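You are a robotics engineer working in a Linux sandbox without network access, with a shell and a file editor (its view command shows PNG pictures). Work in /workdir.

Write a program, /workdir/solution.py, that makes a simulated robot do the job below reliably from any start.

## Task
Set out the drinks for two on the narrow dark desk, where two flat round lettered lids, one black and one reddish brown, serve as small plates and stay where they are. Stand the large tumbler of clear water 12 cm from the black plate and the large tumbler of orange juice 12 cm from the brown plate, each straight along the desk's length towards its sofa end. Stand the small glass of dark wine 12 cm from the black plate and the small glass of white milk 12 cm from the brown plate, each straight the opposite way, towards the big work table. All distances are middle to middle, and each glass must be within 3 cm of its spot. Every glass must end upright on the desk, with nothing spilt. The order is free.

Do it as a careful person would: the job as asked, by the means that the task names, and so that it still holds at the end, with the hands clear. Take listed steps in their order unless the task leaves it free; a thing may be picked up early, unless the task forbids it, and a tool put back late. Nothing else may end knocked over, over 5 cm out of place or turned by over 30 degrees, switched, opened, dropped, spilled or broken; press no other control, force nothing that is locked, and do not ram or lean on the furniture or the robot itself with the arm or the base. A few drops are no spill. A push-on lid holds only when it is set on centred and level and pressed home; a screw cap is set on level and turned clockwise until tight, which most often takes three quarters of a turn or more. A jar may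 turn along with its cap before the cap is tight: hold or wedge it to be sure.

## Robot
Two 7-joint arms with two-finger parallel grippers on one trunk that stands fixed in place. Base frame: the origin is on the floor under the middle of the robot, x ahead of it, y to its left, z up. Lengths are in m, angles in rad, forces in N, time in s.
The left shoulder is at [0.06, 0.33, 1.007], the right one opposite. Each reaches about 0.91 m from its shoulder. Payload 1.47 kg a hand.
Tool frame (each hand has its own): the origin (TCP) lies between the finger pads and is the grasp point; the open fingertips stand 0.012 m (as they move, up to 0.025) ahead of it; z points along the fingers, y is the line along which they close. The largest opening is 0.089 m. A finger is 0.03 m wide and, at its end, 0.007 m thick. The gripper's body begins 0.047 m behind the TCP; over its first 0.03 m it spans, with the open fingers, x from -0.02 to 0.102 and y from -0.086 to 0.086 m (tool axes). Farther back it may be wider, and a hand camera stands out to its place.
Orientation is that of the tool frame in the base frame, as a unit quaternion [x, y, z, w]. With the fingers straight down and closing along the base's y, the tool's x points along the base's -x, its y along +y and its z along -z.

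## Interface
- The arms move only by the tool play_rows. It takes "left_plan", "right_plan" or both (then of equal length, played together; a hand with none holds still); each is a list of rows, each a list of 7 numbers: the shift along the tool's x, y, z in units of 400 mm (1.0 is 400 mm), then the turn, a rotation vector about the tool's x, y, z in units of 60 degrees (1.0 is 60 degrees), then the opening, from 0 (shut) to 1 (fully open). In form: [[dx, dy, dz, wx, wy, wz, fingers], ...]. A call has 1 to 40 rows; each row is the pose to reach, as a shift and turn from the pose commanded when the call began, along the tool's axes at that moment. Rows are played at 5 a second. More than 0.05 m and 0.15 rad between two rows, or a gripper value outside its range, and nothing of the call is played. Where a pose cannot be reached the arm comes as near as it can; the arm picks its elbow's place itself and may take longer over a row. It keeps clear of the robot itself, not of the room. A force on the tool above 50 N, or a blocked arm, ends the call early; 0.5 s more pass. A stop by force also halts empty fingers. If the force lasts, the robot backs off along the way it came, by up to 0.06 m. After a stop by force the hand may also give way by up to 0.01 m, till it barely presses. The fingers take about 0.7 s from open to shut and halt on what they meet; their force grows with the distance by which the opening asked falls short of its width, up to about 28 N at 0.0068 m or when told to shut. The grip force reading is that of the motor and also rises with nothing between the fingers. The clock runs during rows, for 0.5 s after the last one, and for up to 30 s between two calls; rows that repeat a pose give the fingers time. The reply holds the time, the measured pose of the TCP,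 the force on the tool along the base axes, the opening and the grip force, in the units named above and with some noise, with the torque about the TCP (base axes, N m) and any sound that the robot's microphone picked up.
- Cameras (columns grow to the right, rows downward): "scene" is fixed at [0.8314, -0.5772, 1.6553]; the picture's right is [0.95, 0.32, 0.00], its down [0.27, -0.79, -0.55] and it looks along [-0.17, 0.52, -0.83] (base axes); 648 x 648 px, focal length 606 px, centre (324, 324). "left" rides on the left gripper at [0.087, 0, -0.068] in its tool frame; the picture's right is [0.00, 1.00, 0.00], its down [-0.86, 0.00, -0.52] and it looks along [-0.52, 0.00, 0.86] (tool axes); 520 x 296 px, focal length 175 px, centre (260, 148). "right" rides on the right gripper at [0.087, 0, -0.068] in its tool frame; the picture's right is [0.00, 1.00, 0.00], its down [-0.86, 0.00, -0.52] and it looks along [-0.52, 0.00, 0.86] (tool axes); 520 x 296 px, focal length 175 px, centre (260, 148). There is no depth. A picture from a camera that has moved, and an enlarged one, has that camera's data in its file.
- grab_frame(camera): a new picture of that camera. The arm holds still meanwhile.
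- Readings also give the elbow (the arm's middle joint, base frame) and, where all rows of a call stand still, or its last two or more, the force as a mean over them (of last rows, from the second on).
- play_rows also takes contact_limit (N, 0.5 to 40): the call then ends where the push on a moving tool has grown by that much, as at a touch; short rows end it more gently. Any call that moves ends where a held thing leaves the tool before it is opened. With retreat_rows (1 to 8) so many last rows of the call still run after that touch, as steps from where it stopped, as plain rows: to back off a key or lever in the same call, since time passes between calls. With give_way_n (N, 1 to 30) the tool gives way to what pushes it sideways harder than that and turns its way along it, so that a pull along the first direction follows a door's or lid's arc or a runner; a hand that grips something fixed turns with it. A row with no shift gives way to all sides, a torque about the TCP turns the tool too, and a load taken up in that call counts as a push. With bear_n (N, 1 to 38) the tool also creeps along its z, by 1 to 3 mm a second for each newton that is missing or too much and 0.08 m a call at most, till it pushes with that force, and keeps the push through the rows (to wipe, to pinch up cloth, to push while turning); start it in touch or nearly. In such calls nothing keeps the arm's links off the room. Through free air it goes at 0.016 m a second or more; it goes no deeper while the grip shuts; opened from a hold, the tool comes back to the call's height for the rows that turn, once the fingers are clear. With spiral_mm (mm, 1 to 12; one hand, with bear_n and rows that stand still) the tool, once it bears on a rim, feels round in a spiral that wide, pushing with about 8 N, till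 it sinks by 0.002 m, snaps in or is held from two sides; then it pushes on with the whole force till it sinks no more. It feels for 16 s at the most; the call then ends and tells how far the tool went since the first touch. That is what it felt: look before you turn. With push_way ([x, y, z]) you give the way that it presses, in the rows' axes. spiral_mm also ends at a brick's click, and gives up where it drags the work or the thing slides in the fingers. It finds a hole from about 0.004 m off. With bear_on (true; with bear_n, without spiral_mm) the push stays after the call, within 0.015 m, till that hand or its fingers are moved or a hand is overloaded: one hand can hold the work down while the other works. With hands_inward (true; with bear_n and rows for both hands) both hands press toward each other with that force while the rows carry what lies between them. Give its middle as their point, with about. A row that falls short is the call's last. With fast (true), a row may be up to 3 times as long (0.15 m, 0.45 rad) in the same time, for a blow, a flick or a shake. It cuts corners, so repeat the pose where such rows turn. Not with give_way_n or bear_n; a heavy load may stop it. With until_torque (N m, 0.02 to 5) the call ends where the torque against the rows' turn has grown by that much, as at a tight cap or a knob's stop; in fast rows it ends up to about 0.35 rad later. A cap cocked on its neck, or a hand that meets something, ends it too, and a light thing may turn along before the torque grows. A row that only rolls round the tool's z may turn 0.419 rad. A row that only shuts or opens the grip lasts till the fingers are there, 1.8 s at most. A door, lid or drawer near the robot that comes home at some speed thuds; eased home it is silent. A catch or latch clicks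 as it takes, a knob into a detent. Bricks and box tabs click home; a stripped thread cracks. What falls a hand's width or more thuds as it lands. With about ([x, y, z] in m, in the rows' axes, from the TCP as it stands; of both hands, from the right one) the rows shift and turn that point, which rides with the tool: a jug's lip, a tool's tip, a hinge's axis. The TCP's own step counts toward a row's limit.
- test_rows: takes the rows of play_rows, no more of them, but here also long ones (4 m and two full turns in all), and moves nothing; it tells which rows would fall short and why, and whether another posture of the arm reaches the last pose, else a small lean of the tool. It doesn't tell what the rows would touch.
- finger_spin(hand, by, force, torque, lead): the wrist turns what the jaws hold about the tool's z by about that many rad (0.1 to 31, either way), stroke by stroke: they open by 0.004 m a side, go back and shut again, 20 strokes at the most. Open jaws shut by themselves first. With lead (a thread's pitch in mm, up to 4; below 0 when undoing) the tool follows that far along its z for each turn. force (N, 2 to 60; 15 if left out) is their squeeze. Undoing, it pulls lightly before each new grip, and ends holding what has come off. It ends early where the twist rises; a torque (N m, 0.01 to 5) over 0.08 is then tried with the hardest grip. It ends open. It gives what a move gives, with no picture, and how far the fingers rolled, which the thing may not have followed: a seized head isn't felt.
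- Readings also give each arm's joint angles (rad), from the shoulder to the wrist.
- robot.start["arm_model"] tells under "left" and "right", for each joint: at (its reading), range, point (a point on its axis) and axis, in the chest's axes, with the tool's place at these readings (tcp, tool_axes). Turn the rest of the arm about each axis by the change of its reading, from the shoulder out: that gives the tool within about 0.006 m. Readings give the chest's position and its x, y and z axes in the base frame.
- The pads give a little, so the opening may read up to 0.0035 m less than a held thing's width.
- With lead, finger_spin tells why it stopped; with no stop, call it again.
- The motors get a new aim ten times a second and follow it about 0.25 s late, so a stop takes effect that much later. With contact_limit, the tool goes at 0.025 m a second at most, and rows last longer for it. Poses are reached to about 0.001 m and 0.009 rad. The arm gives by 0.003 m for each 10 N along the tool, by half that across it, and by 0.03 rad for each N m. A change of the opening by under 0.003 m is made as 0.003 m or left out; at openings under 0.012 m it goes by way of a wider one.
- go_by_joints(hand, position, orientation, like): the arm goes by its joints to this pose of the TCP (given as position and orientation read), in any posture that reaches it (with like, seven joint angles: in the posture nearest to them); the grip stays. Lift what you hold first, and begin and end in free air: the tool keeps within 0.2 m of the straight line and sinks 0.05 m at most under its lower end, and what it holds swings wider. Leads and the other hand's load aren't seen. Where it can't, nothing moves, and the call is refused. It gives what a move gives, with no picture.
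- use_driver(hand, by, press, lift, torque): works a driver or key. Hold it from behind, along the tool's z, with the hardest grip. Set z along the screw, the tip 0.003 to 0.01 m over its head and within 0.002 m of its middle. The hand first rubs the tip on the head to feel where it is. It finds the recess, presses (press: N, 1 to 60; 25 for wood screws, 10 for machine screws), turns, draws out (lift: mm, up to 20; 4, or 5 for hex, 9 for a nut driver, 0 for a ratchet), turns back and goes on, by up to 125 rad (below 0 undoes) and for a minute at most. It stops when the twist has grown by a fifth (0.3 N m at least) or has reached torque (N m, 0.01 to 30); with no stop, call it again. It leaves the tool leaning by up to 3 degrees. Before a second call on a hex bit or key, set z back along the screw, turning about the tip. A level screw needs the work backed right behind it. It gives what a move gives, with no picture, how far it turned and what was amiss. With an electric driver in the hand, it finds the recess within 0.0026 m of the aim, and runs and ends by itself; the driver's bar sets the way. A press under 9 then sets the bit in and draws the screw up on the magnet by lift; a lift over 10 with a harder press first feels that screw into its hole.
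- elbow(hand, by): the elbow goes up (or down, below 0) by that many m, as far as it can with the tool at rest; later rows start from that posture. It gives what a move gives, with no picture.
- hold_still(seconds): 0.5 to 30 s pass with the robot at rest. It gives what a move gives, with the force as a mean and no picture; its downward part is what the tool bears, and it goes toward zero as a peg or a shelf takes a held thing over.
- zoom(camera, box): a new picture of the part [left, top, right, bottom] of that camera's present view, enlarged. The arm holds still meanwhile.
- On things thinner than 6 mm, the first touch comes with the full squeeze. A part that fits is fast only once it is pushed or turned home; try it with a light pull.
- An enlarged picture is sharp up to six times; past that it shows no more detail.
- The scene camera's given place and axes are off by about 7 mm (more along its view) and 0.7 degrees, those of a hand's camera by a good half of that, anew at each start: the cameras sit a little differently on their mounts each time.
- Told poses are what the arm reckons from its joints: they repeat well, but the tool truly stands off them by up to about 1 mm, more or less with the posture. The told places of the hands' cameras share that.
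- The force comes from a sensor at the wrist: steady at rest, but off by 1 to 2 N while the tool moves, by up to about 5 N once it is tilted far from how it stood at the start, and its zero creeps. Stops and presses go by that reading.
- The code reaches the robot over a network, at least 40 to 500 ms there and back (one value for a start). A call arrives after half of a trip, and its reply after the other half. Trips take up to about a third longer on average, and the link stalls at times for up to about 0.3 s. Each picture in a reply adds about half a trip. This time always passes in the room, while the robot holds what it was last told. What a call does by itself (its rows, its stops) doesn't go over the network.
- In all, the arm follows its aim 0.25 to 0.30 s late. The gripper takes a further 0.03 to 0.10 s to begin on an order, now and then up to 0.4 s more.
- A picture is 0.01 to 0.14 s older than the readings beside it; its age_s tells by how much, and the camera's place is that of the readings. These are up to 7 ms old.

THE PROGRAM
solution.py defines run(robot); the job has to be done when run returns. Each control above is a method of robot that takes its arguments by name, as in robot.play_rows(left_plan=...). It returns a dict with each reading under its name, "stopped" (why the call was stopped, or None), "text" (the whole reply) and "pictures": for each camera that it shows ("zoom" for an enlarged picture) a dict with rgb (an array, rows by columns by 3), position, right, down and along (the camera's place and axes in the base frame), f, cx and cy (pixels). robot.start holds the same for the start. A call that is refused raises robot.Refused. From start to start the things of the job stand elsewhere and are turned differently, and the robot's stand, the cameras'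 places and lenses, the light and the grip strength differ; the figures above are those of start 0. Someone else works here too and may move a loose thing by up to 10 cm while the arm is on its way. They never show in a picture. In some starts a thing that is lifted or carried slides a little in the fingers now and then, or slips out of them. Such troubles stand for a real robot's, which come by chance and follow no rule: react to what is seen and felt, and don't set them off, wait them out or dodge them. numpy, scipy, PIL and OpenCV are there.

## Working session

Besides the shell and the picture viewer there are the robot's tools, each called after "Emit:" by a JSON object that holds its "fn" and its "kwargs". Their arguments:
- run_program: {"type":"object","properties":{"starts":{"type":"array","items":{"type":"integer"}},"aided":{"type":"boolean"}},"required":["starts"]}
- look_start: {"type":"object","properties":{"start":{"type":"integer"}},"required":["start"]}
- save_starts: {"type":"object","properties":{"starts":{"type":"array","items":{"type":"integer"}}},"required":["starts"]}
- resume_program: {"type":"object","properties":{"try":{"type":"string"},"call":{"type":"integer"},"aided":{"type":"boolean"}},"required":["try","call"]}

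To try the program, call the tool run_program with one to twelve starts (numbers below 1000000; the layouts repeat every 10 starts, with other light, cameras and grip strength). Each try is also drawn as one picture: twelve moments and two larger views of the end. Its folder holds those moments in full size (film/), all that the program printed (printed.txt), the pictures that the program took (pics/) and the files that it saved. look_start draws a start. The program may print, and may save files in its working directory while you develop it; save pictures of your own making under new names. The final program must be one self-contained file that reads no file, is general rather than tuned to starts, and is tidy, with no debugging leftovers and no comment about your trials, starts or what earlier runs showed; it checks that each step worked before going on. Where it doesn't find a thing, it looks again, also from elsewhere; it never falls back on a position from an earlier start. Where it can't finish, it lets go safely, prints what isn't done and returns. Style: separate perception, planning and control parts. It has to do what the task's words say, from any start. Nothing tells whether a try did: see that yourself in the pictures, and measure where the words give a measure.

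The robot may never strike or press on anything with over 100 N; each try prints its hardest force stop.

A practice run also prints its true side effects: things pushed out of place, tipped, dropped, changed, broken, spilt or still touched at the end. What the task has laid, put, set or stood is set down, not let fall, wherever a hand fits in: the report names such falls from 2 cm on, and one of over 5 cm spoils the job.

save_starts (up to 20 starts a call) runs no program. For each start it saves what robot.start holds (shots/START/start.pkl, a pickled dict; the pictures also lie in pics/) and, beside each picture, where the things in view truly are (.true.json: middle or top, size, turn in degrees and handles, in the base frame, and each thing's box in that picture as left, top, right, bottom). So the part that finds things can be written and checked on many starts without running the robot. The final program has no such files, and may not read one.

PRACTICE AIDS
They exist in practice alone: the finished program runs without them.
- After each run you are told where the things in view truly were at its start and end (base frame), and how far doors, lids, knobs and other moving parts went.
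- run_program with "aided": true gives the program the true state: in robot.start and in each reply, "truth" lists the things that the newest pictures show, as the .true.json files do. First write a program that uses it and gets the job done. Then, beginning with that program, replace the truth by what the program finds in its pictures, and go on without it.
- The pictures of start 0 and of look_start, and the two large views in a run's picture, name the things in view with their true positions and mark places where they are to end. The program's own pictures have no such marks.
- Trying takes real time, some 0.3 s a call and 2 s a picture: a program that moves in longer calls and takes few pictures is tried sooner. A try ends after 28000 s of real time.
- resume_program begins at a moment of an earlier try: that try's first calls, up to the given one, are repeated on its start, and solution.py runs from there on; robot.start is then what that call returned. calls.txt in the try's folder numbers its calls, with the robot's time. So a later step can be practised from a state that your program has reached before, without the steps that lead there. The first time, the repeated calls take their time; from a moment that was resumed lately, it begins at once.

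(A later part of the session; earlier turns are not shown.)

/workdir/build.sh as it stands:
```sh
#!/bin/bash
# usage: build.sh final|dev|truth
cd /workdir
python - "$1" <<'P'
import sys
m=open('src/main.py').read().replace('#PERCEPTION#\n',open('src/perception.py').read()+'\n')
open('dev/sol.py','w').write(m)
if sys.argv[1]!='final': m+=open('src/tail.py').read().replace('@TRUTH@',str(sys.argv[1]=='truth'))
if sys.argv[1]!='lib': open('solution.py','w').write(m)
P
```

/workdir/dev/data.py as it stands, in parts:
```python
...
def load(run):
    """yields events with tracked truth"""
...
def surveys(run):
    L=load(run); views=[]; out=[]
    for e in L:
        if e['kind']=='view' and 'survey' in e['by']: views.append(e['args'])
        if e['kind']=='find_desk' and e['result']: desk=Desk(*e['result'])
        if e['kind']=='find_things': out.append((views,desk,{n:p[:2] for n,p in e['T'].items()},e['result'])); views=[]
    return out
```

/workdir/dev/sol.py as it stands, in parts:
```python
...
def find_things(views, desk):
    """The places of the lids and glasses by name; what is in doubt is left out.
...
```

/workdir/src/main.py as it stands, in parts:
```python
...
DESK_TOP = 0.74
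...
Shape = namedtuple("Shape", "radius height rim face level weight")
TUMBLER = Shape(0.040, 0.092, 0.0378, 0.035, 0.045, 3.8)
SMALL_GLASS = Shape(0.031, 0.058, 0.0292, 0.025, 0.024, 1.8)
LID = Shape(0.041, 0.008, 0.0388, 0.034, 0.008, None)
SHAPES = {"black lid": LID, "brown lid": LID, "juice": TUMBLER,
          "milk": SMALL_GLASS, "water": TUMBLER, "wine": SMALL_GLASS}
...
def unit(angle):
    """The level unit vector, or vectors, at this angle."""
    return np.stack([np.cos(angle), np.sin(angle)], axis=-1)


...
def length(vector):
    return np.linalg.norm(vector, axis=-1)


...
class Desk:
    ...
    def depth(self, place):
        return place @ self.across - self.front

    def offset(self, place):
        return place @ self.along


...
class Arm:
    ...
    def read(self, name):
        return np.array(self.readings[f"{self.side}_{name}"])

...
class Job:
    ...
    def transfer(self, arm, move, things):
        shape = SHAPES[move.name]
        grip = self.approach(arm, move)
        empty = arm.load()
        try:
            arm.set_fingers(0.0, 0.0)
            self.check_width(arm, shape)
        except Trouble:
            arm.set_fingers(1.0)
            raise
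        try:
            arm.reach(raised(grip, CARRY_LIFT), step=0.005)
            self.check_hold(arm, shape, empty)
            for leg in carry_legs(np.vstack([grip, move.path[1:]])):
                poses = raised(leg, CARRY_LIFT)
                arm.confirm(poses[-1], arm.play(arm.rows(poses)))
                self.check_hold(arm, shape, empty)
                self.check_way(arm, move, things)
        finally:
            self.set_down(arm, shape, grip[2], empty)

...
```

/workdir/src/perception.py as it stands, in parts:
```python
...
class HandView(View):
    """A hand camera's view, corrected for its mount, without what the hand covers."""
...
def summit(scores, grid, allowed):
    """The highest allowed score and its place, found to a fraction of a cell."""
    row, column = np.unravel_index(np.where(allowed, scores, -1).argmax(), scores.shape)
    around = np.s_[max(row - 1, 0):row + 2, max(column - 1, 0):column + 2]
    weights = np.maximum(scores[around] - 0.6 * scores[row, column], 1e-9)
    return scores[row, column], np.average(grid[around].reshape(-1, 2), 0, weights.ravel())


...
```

View /workdir/dev/a.png

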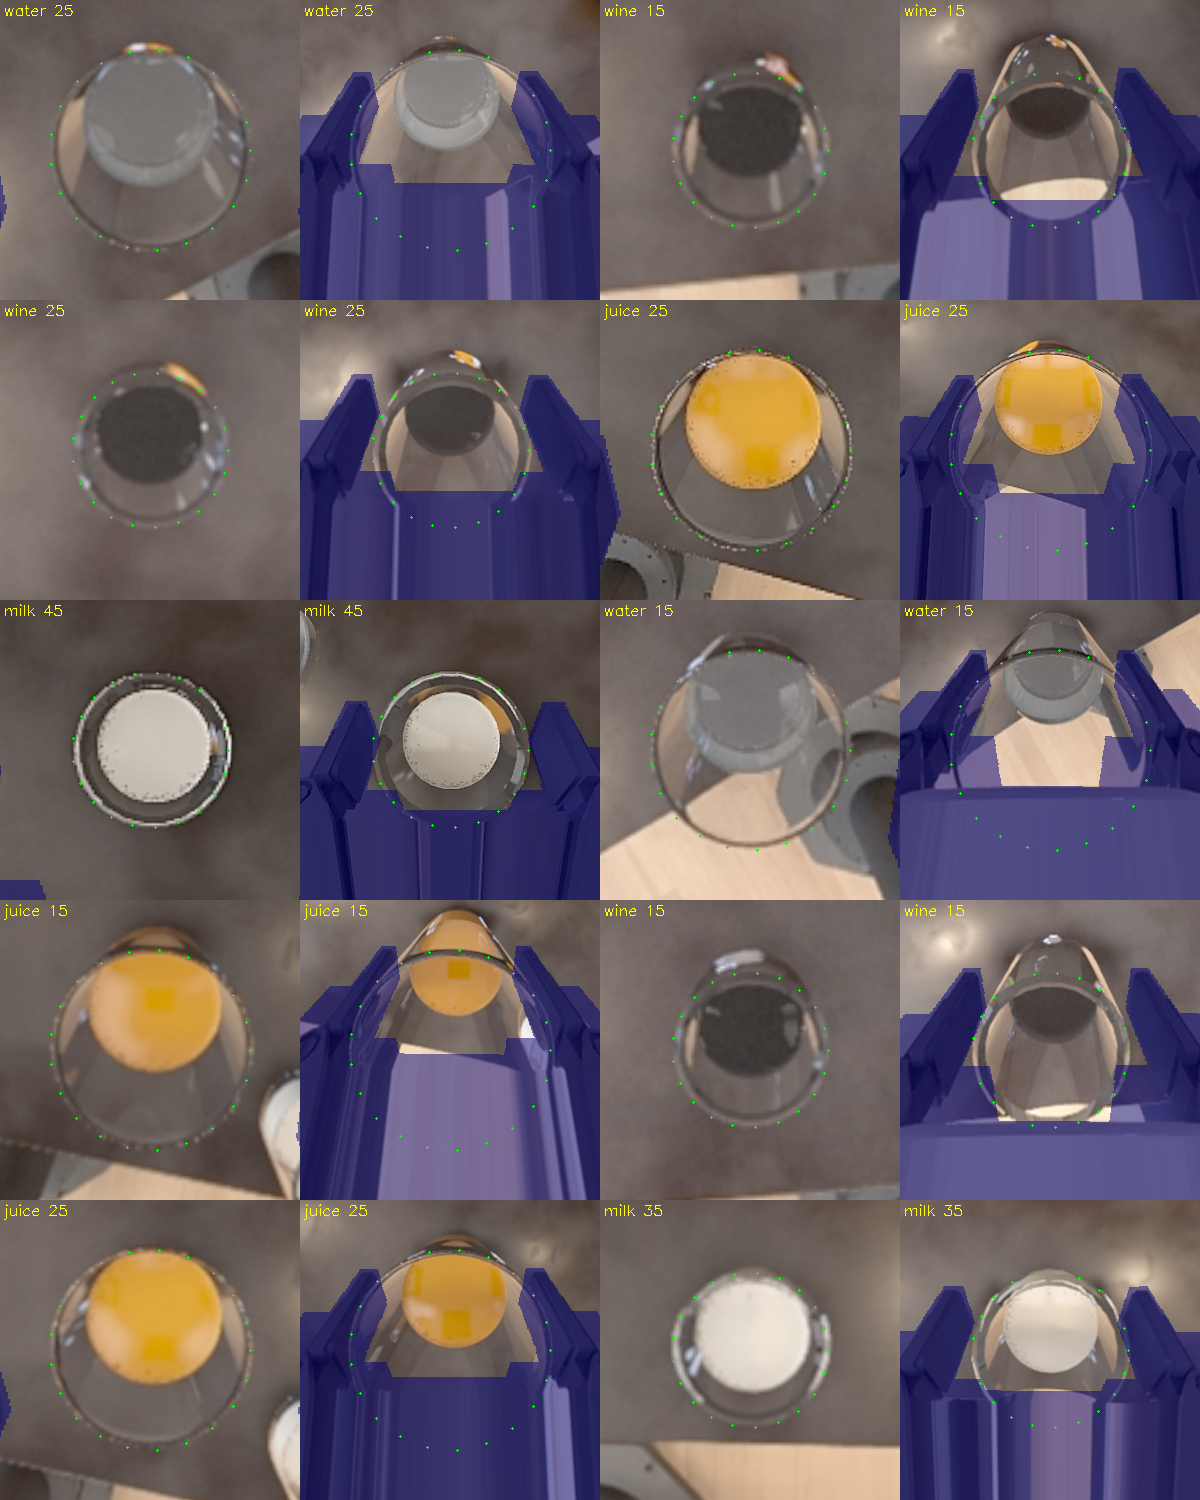

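```bash
cd /workdir && cat > dev/c2.py <<'EOF'
import sys; sys.path.insert(0,'dev')
from data import *
C=pickle.load(open('dev/close.pkl','rb'))
for c in C: c['v']=HandView(*c['args']); c['h']=unit(np.arctan2(*c['v'].tool_turn[1::-1,0]))
def ring(view,grid,cell,radius,height,hw,sig):
    plan, seen = view.plan(view.shade, grid, DESK_TOP + height)
    down, right = np.gradient(cv2.GaussianBlur(plan, (0, 0), sig))
    power = down ** 2 + right ** 2
    weight = seen / (power + 4 * np.median(power[seen]) + 1e-9)
    size = int((radius+hw) / cell) + 2
    rows, columns = np.mgrid[-size:size + 1, -size:size + 1] * cell
    r = np.clip((hw - np.abs(np.hypot(rows, columns) - radius)) / cell + 0.5, 0, 1); r /= r.sum()
    a = 2 * np.arctan2(columns, rows); f=lambda im,k: cv2.filter2D(im.astype('f4'),-1,k.astype('f4'),borderType=cv2.BORDER_CONSTANT)
    return f((down ** 2 - right ** 2) * weight, r * np.cos(a)) + f(2 * down * right * weight, r * np.sin(a)), f(seen, r)
def test(shape,rings,cell=.0006,sig=1.0):
    E={False:[],True:[]}
    for c in C:
        if SHAPES[c['name']] is not shape: continue
        s=np.arange(-int(.06/cell),int(.06/cell)+1)*cell; g=c['true']+np.stack(np.meshgrid(s,s,indexing='ij'),-1)
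        n=d=0
        for r,h,hw in rings:
            a,b=ring(c['v'],g,cell,r,h,hw,sig); n=n+a; d=d+b
        sc,p=summit(n/np.maximum(d,.5*len(rings)),g,length(g-c['true'])<.012); e=p-c['true']; E[c['low']].append([e@c['h']*1e3,e@[c['h'][1],-c['h'][0]]*1e3,sc])
    o=''
    for k,e in E.items():
        e=np.array(e); o+=' | %s mean %s sd %s max %s score %.2f/%.2f'%('low' if k else 'hov',e[:,:2].mean(0).round(1),e[:,:2].std(0).round(1),np.abs(e[:,:2]).max(0).round(1),e[:,2].min(),e[:,2].mean())
    print(rings,o)
if __name__=='__main__':
    for r in (.037,.0378,.0386,.0394):
        for hw in (.001,.002): test(TUMBLER,[(r,.092,hw)])
    for r in (.033,.034,.035,.036): test(TUMBLER,[(r,.045,.001)])
    for r in (.028,.029,.030,.031):
        for hw in (.001,.002): test(SMALL_GLASS,[(r,.058,hw)])
    for r in (.024,.025,.026,.027):
        for z in (.022,.026): test(SMALL_GLASS,[(r,z,.001)])
EOF
python dev/c2.py
```

```text
[(0.037, 0.092, 0.001)]  | hov mean [0.3 0.3] sd [0.8 0.6] max [1.8 1.2] score 0.58/0.68 | low mean [1.2 0.3] sd [0.8 1. ] max [3.  3.3] score 0.35/0.49
[(0.037, 0.092, 0.002)]  | hov mean [0.2 0.1] sd [0.9 0.6] max [1.8 1.6] score 0.50/0.61 | low mean [1.9 0.1] sd [0.6 0.6] max [3.  1.2] score 0.31/0.43
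[(0.0378, 0.092, 0.001)]  | hov mean [0.2 0.4] sd [1.  0.8] max [1.7 1.8] score 0.59/0.71 | low mean [0.5 0.3] sd [1. 1.] max [2.5 3.2] score 0.34/0.48
[(0.0378, 0.092, 0.002)]  | hov mean [0.7 0.1] sd [0.6 0.6] max [2.3 1.4] score 0.54/0.64 | low mean [1.1 0.2] sd [0.6 0.7] max [2.4 1.4] score 0.31/0.42
[(0.0386, 0.092, 0.001)]  | hov mean [ 0.9 -0.3] sd [1.  1.1] max [2.5 2.5] score 0.55/0.68 | low mean [-0.4  0.3] sd [1. 1.] max [2.7 3.1] score 0.33/0.46
[(0.0386, 0.092, 0.002)]  | hov mean [0.7 0.1] sd [0.7 0.7] max [2.3 1.8] score 0.50/0.62 | low mean [0.2 0.1] sd [0.6 0.6] max [1.4 1.6] score 0.30/0.40
[(0.0394, 0.092, 0.001)]  | hov mean [ 0.9 -0.1] sd [1. 1.] max [2.9 2.6] score 0.44/0.62 | low mean [-1.1  0.4] sd [1.  1.2] max [3.2 2.9] score 0.33/0.44
[(0.0394, 0.092, 0.002)]  | hov mean [0.6 0.1] sd [1.1 0.8] max [2.7 2.4] score 0.39/0.55 | low mean [-0.8  0.2] sd [0.8 0.7] max [2.9 1.7] score 0.29/0.39
[(0.033, 0.045, 0.001)]  | hov mean [-1.3  0.5] sd [1.8 1.8] max [3.8 3.1] score 0.23/0.55 | low mean [-2.2  0.6] sd [2.1 1.5] max [5.1 3. ] score 0.32/0.49
[(0.034, 0.045, 0.001)]  | hov mean [-0.7  0.9] sd [1.6 2.3] max [ 3.4 11.1] score 0.23/0.62 | low mean [-1.5  0.8] sd [1.5 0.9] max [3.6 2.2] score 0.30/0.55
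[(0.035, 0.045, 0.001)]  | hov mean [-0.2  0.9] sd [1.6 2. ] max [4.4 9.9] score 0.28/0.68 | low mean [-0.7  0.7] sd [1.4 0.6] max [2.6 1.8] score 0.41/0.60
[(0.036, 0.045, 0.001)]  | hov mean [-0.3  0.7] sd [3.3 2.3] max [10.   8.6] score 0.25/0.62 | low mean [0.3 0.5] sd [1.2 0.7] max [3.4 1.5] score 0.36/0.57
[(0.028, 0.058, 0.001)]  | hov mean [-0.4  0.3] sd [1.7 2.3] max [3.6 5.9] score 0.47/0.66 | low mean [-1.5 -0.3] sd [1.4 1.4] max [3.6 2.5] score 0.55/0.67
[(0.028, 0.058, 0.002)]  | hov mean [-0.6  0.6] sd [1.7 1.9] max [4.2 5.1] score 0.44/0.61 | low mean [-1.1 -0. ] sd [1.4 1. ] max [2.5 2.3] score 0.51/0.60
[(0.029, 0.058, 0.001)]  | hov mean [0.6 0.3] sd [2.  1.2] max [3.7 2.8] score 0.44/0.68 | low mean [-1.5 -0.1] sd [2.3 1.2] max [4.4 3.1] score 0.61/0.68
[(0.029, 0.058, 0.002)]  | hov mean [0.5 0.3] sd [1.8 1.3] max [3.8 3.6] score 0.39/0.62 | low mean [-1.5  0.2] sd [1.6 1.1] max [3.6 2.1] score 0.53/0.62
[(0.03, 0.058, 0.001)]  | hov mean [1. 1.] sd [1.8 1.1] max [4.7 3.1] score 0.41/0.67 | low mean [-2.3  0.5] sd [2.3 1.1] max [5.4 3.4] score 0.57/0.70
[(0.03, 0.058, 0.002)]  | hov mean [1.  0.6] sd [1.4 0.7] max [3.5 1.8] score 0.34/0.62 | low mean [-2.1  0.3] sd [1.8 0.9] max [4.3 2.5] score 0.52/0.63
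[(0.031, 0.058, 0.001)]  | hov mean [1.2 0.5] sd [1.4 0.8] max [4.9 2. ] score 0.35/0.64 | low mean [-3.1  0.4] sd [2.5 0.9] max [6.8 2.2] score 0.56/0.70
[(0.031, 0.058, 0.002)]  | hov mean [1.3 0.6] sd [1.5 0.9] max [4.3 2.5] score 0.30/0.58 | low mean [-3.1  0.5] sd [1.8 1. ] max [5.4 3.4] score 0.51/0.63
[(0.024, 0.022, 0.001)]  | hov mean [-2.8  0.4] sd [2.1 1.4] max [7. 3.] score 0.46/0.67 | low mean [-4.3  0.2] sd [3.5 2. ] max [9.6 4.5] score 0.36/0.47
[(0.024, 0.026, 0.001)]  | hov mean [-1.7  0.3] sd [1.7 1.1] max [5.4 2.4] score 0.53/0.71 | low mean [-2.2  0.3] sd [1.8 1.2] max [5.5 3.2] score 0.39/0.55
[(0.025, 0.022, 0.001)]  | hov mean [-2.4  0.3] sd [1.9 0.9] max [6.6 2. ] score 0.60/0.74 | low mean [-4.   0.2] sd [2.7 1.2] max [8.4 3. ] score 0.38/0.56
[(0.025, 0.026, 0.001)]  | hov mean [-1.3  0.4] sd [1.6 0.9] max [5.4 2.9] score 0.61/0.74 | low mean [-1.7  0.4] sd [1.3 1.2] max [4.3 4.3] score 0.34/0.61
[(0.026, 0.022, 0.001)]  | hov mean [-1.3  0.4] sd [1.4 0.9] max [3.5 2. ] score 0.47/0.73 | low mean [-3.5  0.5] sd [2.  1.2] max [7.3 4.6] score 0.35/0.61
[(0.026, 0.026, 0.001)]  | hov mean [0.4 0.7] sd [1.1 1. ] max [2.4 2.1] score 0.50/0.72 | low mean [-0.4  0.5] sd [1.6 0.9] max [3.6 3.3] score 0.37/0.61
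[(0.027, 0.022, 0.001)]  | hov mean [0.2 0.4] sd [1.  1.3] max [2.  4.6] score 0.50/0.71 | low mean [-2.2  0.5] sd [1.9 0.8] max [5.5 3.2] score 0.37/0.61
[(0.027, 0.026, 0.001)]  | hov mean [1.1 0.1] sd [1. 2.] max [3.  5.3] score 0.48/0.71 | low mean [0.7 0.2] sd [1.6 1.1] max [4.2 4.5] score 0.43/0.58
```

```bash
cd /workdir && cat > dev/c3.py <<'EOF'
import sys; sys.path.insert(0,'dev')
from c2 import *
for cell,sig in ((.0006,1.0),(.00075,.6),(.001,.6)):
  print(cell,sig)
  for hw in (.0015,.002):
    test(TUMBLER,[(.0384,.092,hw)],cell,sig)
    test(TUMBLER,[(.0384,.092,hw),(.0355,.045,hw)],cell,sig)
    test(SMALL_GLASS,[(.029,.058,hw),(.0265,.026,hw)],cell,sig)
    test(SMALL_GLASS,[(.029,.058,hw),(.027,.024,hw)],cell,sig)
    test(SMALL_GLASS,[(.029,.057,hw),(.027,.026,hw)],cell,sig)
EOF
python dev/c3.py
```

```text
0.0006 1.0
[(0.0384, 0.092, 0.0015)]  | hov mean [0.7 0. ] sd [0.8 0.7] max [2.5 1.9] score 0.55/0.65 | low mean [0.1 0.2] sd [0.9 0.8] max [2.1 2.5] score 0.31/0.43
[(0.0384, 0.092, 0.0015), (0.0355, 0.045, 0.0015)]  | hov mean [0.6 0.4] sd [0.9 0.6] max [1.7 1.8] score 0.37/0.62 | low mean [-0.1  0.7] sd [0.9 0.6] max [1.8 1.8] score 0.39/0.57
[(0.029, 0.058, 0.0015), (0.0265, 0.026, 0.0015)]  | hov mean [1.1 0.7] sd [1.1 0.9] max [3.5 2.9] score 0.42/0.64 | low mean [0.4 0.5] sd [1.2 0.9] max [2.6 2.9] score 0.43/0.54
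[(0.029, 0.058, 0.0015), (0.027, 0.024, 0.0015)]  | hov mean [0.9 0.7] sd [1.2 1. ] max [3.5 2.9] score 0.42/0.64 | low mean [-0.8  0.7] sd [1.5 0.7] max [3.7 2.7] score 0.43/0.55
[(0.029, 0.057, 0.0015), (0.027, 0.026, 0.0015)]  | hov mean [1.4 0.5] sd [1. 1.] max [3.5 2.3] score 0.41/0.64 | low mean [0.6 0.7] sd [0.9 0.7] max [2.5 2.1] score 0.43/0.54
[(0.0384, 0.092, 0.002)]  | hov mean [0.7 0.1] sd [0.6 0.7] max [2.3 1.8] score 0.51/0.63 | low mean [0.4 0.1] sd [0.7 0.7] max [1.6 1.9] score 0.30/0.41
[(0.0384, 0.092, 0.002), (0.0355, 0.045, 0.002)]  | hov mean [0.7 0.3] sd [0.8 0.7] max [1.9 1.8] score 0.34/0.59 | low mean [0.2 0.6] sd [0.7 0.6] max [1.9 1.8] score 0.35/0.53
[(0.029, 0.058, 0.002), (0.0265, 0.026, 0.002)]  | hov mean [1.1 0.6] sd [1.  0.9] max [3.  2.7] score 0.41/0.62 | low mean [0.4 0.6] sd [0.9 0.7] max [2.5 2.5] score 0.42/0.52
[(0.029, 0.058, 0.002), (0.027, 0.024, 0.002)]  | hov mean [1.  0.6] sd [0.9 1. ] max [3.  2.5] score 0.40/0.62 | low mean [-0.5  0.6] sd [1.2 0.8] max [3.2 3.1] score 0.43/0.53
[(0.029, 0.057, 0.002), (0.027, 0.026, 0.002)]  | hov mean [1.3 0.7] sd [1.  0.9] max [3.  2.3] score 0.39/0.62 | low mean [0.6 0.5] sd [1.  0.7] max [2.5 2.1] score 0.42/0.52
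0.00075 0.6
[(0.0384, 0.092, 0.0015)]  | hov mean [0.6 0. ] sd [0.9 0.6] max [2.2 1.5] score 0.54/0.64 | low mean [ 0.4 -0.1] sd [1.3 2.2] max [ 5.  10.1] score 0.30/0.41
[(0.0384, 0.092, 0.0015), (0.0355, 0.045, 0.0015)]  | hov mean [0.5 0.3] sd [0.8 0.7] max [1.7 1.6] score 0.36/0.60 | low mean [-0.1  0.7] sd [0.9 0.6] max [1.9 1.6] score 0.37/0.55
[(0.029, 0.058, 0.0015), (0.0265, 0.026, 0.0015)]  | hov mean [1.1 0.7] sd [1.2 0.9] max [3.7 2.6] score 0.41/0.63 | low mean [0.3 0.6] sd [1.2 0.6] max [2.4 2.6] score 0.41/0.52
[(0.029, 0.058, 0.0015), (0.027, 0.024, 0.0015)]  | hov mean [0.9 0.6] sd [1.1 1. ] max [3.7 3. ] score 0.40/0.62 | low mean [-0.8  0.7] sd [1.5 0.8] max [3.2 2.8] score 0.42/0.52
[(0.029, 0.057, 0.0015), (0.027, 0.026, 0.0015)]  | hov mean [1.4 0.6] sd [1. 1.] max [3.  2.2] score 0.40/0.62 | low mean [0.6 0.5] sd [1.  0.6] max [2.7 1.6] score 0.41/0.51
[(0.0384, 0.092, 0.002)]  | hov mean [ 0.6 -0. ] sd [0.6 0.7] max [2.2 1.5] score 0.51/0.61 | low mean [ 0.5 -0.4] sd [0.9 2.3] max [ 3.3 11.3] score 0.29/0.39
[(0.0384, 0.092, 0.002), (0.0355, 0.045, 0.002)]  | hov mean [0.6 0.4] sd [0.8 0.7] max [2.3 1.6] score 0.33/0.57 | low mean [0.2 0.7] sd [0.7 0.6] max [1.9 2.2] score 0.33/0.51
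[(0.029, 0.058, 0.002), (0.0265, 0.026, 0.002)]  | hov mean [1.1 0.5] sd [0.9 0.9] max [3.  2.7] score 0.39/0.61 | low mean [0.5 0.4] sd [1.  0.7] max [3.  2.1] score 0.40/0.50
[(0.029, 0.058, 0.002), (0.027, 0.024, 0.002)]  | hov mean [0.9 0.6] sd [1.  1.1] max [3.  2.8] score 0.39/0.61 | low mean [-0.5  0.6] sd [1.1 0.9] max [2.9 2.8] score 0.41/0.50
[(0.029, 0.057, 0.002), (0.027, 0.026, 0.002)]  | hov mean [1.2 0.7] sd [0.9 1. ] max [3.  2.8] score 0.38/0.60 | low mean [0.8 0.5] sd [1.  0.6] max [2.4 2.3] score 0.41/0.49
0.001 0.6
[(0.0384, 0.092, 0.0015)]  | hov mean [0.6 0. ] sd [1.  0.9] max [2.2 2.1] score 0.55/0.63 | low mean [-0.2 -0.2] sd [1.7 2.7] max [ 5.3 10.2] score 0.27/0.39
[(0.0384, 0.092, 0.0015), (0.0355, 0.045, 0.0015)]  | hov mean [0.7 0.4] sd [0.9 0.7] max [2.  1.9] score 0.37/0.61 | low mean [-0.1  0.8] sd [1.  0.6] max [2.3 2. ] score 0.38/0.56
[(0.029, 0.058, 0.0015), (0.0265, 0.026, 0.0015)]  | hov mean [1.2 0.7] sd [1.  0.9] max [3.9 2.4] score 0.43/0.64 | low mean [0.3 0.5] sd [1.  0.8] max [2.2 2.8] score 0.42/0.54
[(0.029, 0.058, 0.0015), (0.027, 0.024, 0.0015)]  | hov mean [1.  0.6] sd [1. 1.] max [3.9 3.6] score 0.43/0.64 | low mean [-0.8  0.6] sd [1.4 0.9] max [3.2 2.3] score 0.43/0.54
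[(0.029, 0.057, 0.0015), (0.027, 0.026, 0.0015)]  | hov mean [1.3 0.5] sd [1.1 1.1] max [3.1 2.8] score 0.42/0.64 | low mean [0.7 0.4] sd [1.  0.7] max [2.6 2. ] score 0.42/0.53
[(0.0384, 0.092, 0.002)]  | hov mean [0.7 0.1] sd [0.8 0.8] max [2.  1.9] score 0.51/0.61 | low mean [ 0.4 -0.3] sd [1.2 2.3] max [ 4.1 10.9] score 0.26/0.37
[(0.0384, 0.092, 0.002), (0.0355, 0.045, 0.002)]  | hov mean [0.6 0.4] sd [0.9 0.7] max [2.2 1.9] score 0.34/0.58 | low mean [0.1 0.8] sd [0.7 0.6] max [1.9 2. ] score 0.35/0.52
[(0.029, 0.058, 0.002), (0.0265, 0.026, 0.002)]  | hov mean [1.2 0.7] sd [0.9 0.9] max [3.  2.8] score 0.42/0.62 | low mean [0.4 0.5] sd [0.9 0.9] max [2.2 2.8] score 0.41/0.52
[(0.029, 0.058, 0.002), (0.027, 0.024, 0.002)]  | hov mean [1.  0.7] sd [0.9 1. ] max [3.  2.8] score 0.42/0.62 | low mean [-0.5  0.6] sd [1.2 0.8] max [2.9 2.9] score 0.42/0.52
[(0.029, 0.057, 0.002), (0.027, 0.026, 0.002)]  | hov mean [1.2 0.7] sd [0.9 1. ] max [3.  2.8] score 0.41/0.62 | low mean [0.7 0.5] sd [1.  0.6] max [2.5 2. ] score 0.41/0.51
```

```bash
cd /workdir && python - <<'EOF'
m=open('src/main.py').read()
m=m.replace("Shape(0.040, 0.092, 0.0378, 0.035, 0.045, 3.8)","Shape(0.040, 0.092, 0.0384, 0.0355, 0.045, 3.8)").replace("Shape(0.031, 0.058, 0.0292, 0.025, 0.024, 1.8)","Shape(0.031, 0.058, 0.029, 0.0265, 0.026, 1.8)")
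open('src/main.py','w').write(m)
EOF
./build.sh lib; cat > dev/f5.py <<'EOF'
import sys,time; sys.path.insert(0,'dev')
from data import *
import sol
rec=[]; _s=sol.summit
def s2(*a):
    r=_s(*a); rec.append(a); return r
sol.summit=s2
for run in sys.argv[1:]:
    for k,(args,desk,T,_) in list(enumerate(surveys(run)))[::4]:
        rec.clear(); F=find_things([HandView(*a) for a in args],desk); o=''
        for S,g,al in rec[1::2]:
            s,p=_s(S,g,al); n=min(T,key=lambda n:length(T[n]-p)); o+=' | %.2f %s %.0f (d %.2f o %.2f)'%(s,n,1e3*length(T[n]-p),desk.depth(p),desk.offset(p))
        print(run[-2:],k,o)
EOF
python dev/f5.py runs/009_start2[02568]
```

```text
20 0  | 0.39 milk 5 (d 0.31 o 0.03) | 0.20 milk 7 (d 0.31 o 0.04) | 0.15 wine 213 (d 0.04 o 0.48)
20 4  | 0.37 milk 4 (d 0.31 o 0.03) | 0.20 milk 1 (d 0.31 o 0.03) | 0.16 juice 147 (d 0.35 o -0.57)
22 0  | 0.35 juice 2 (d 0.12 o -0.29) | 0.31 milk 1 (d 0.15 o -0.06) | 0.15 wine 248 (d 0.10 o 0.48)
22 4  | 0.37 milk 7 (d 0.30 o -0.16) | 0.28 milk 2 (d 0.30 o -0.16) | 0.14 wine 223 (d 0.37 o 0.38)
25 0  | 0.38 milk 7 (d 0.06 o -0.31) | 0.30 milk 3 (d 0.06 o -0.32) | 0.16 milk 170 (d 0.08 o -0.49)
25 4  | 0.41 milk 6 (d 0.06 o -0.31) | 0.28 milk 1 (d 0.06 o -0.32) | 0.17 milk 350 (d 0.34 o -0.52)
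26 0  | 0.35 juice 7 (d 0.10 o -0.42) | 0.30 milk 1 (d 0.19 o -0.24) | 0.17 juice 69 (d 0.07 o -0.48)
26 4  | 0.36 milk 7 (d 0.25 o -0.23) | 0.31 milk 2 (d 0.24 o -0.23) | 0.19 juice 176 (d 0.07 o -0.49)
28 0  | 0.36 milk 2 (d 0.13 o -0.25) | 0.34 milk 3 (d 0.13 o -0.25) | 0.18 juice 70 (d 0.07 o -0.48)
28 4  | 0.40 milk 4 (d 0.23 o -0.18) | 0.21 milk 3 (d 0.23 o -0.17) | 0.20 juice 167 (d 0.08 o -0.48)
```

```bash
cd /workdir && python - <<'EOF'
import sys; sys.path.insert(0,'dev')
from data import *
ims=[]
for run in ('runs/009_start20','runs/009_start21','runs/009_start25'):
    L=load(run); k=0
    for e in L:
        if e['kind']=='move': held=e['move'][1]; tilt=np.degrees(e['move'][3]); k=0
        if e['kind']=='view' and 'check_way' in e['by']:
            k+=1
            if k in (2,4):
                im=HandView(*e['args']).rgb.copy(); cv2.putText(im,'%s %s %.0f'%(run[-2:],held,tilt),(5,15),0,.5,(0,255,0)); ims.append(im)
Image.fromarray(np.vstack([np.hstack(ims[i:i+3]) for i in range(0,15,3)])).save('dev/a.png')
EOF
```

```text
(no output)
```

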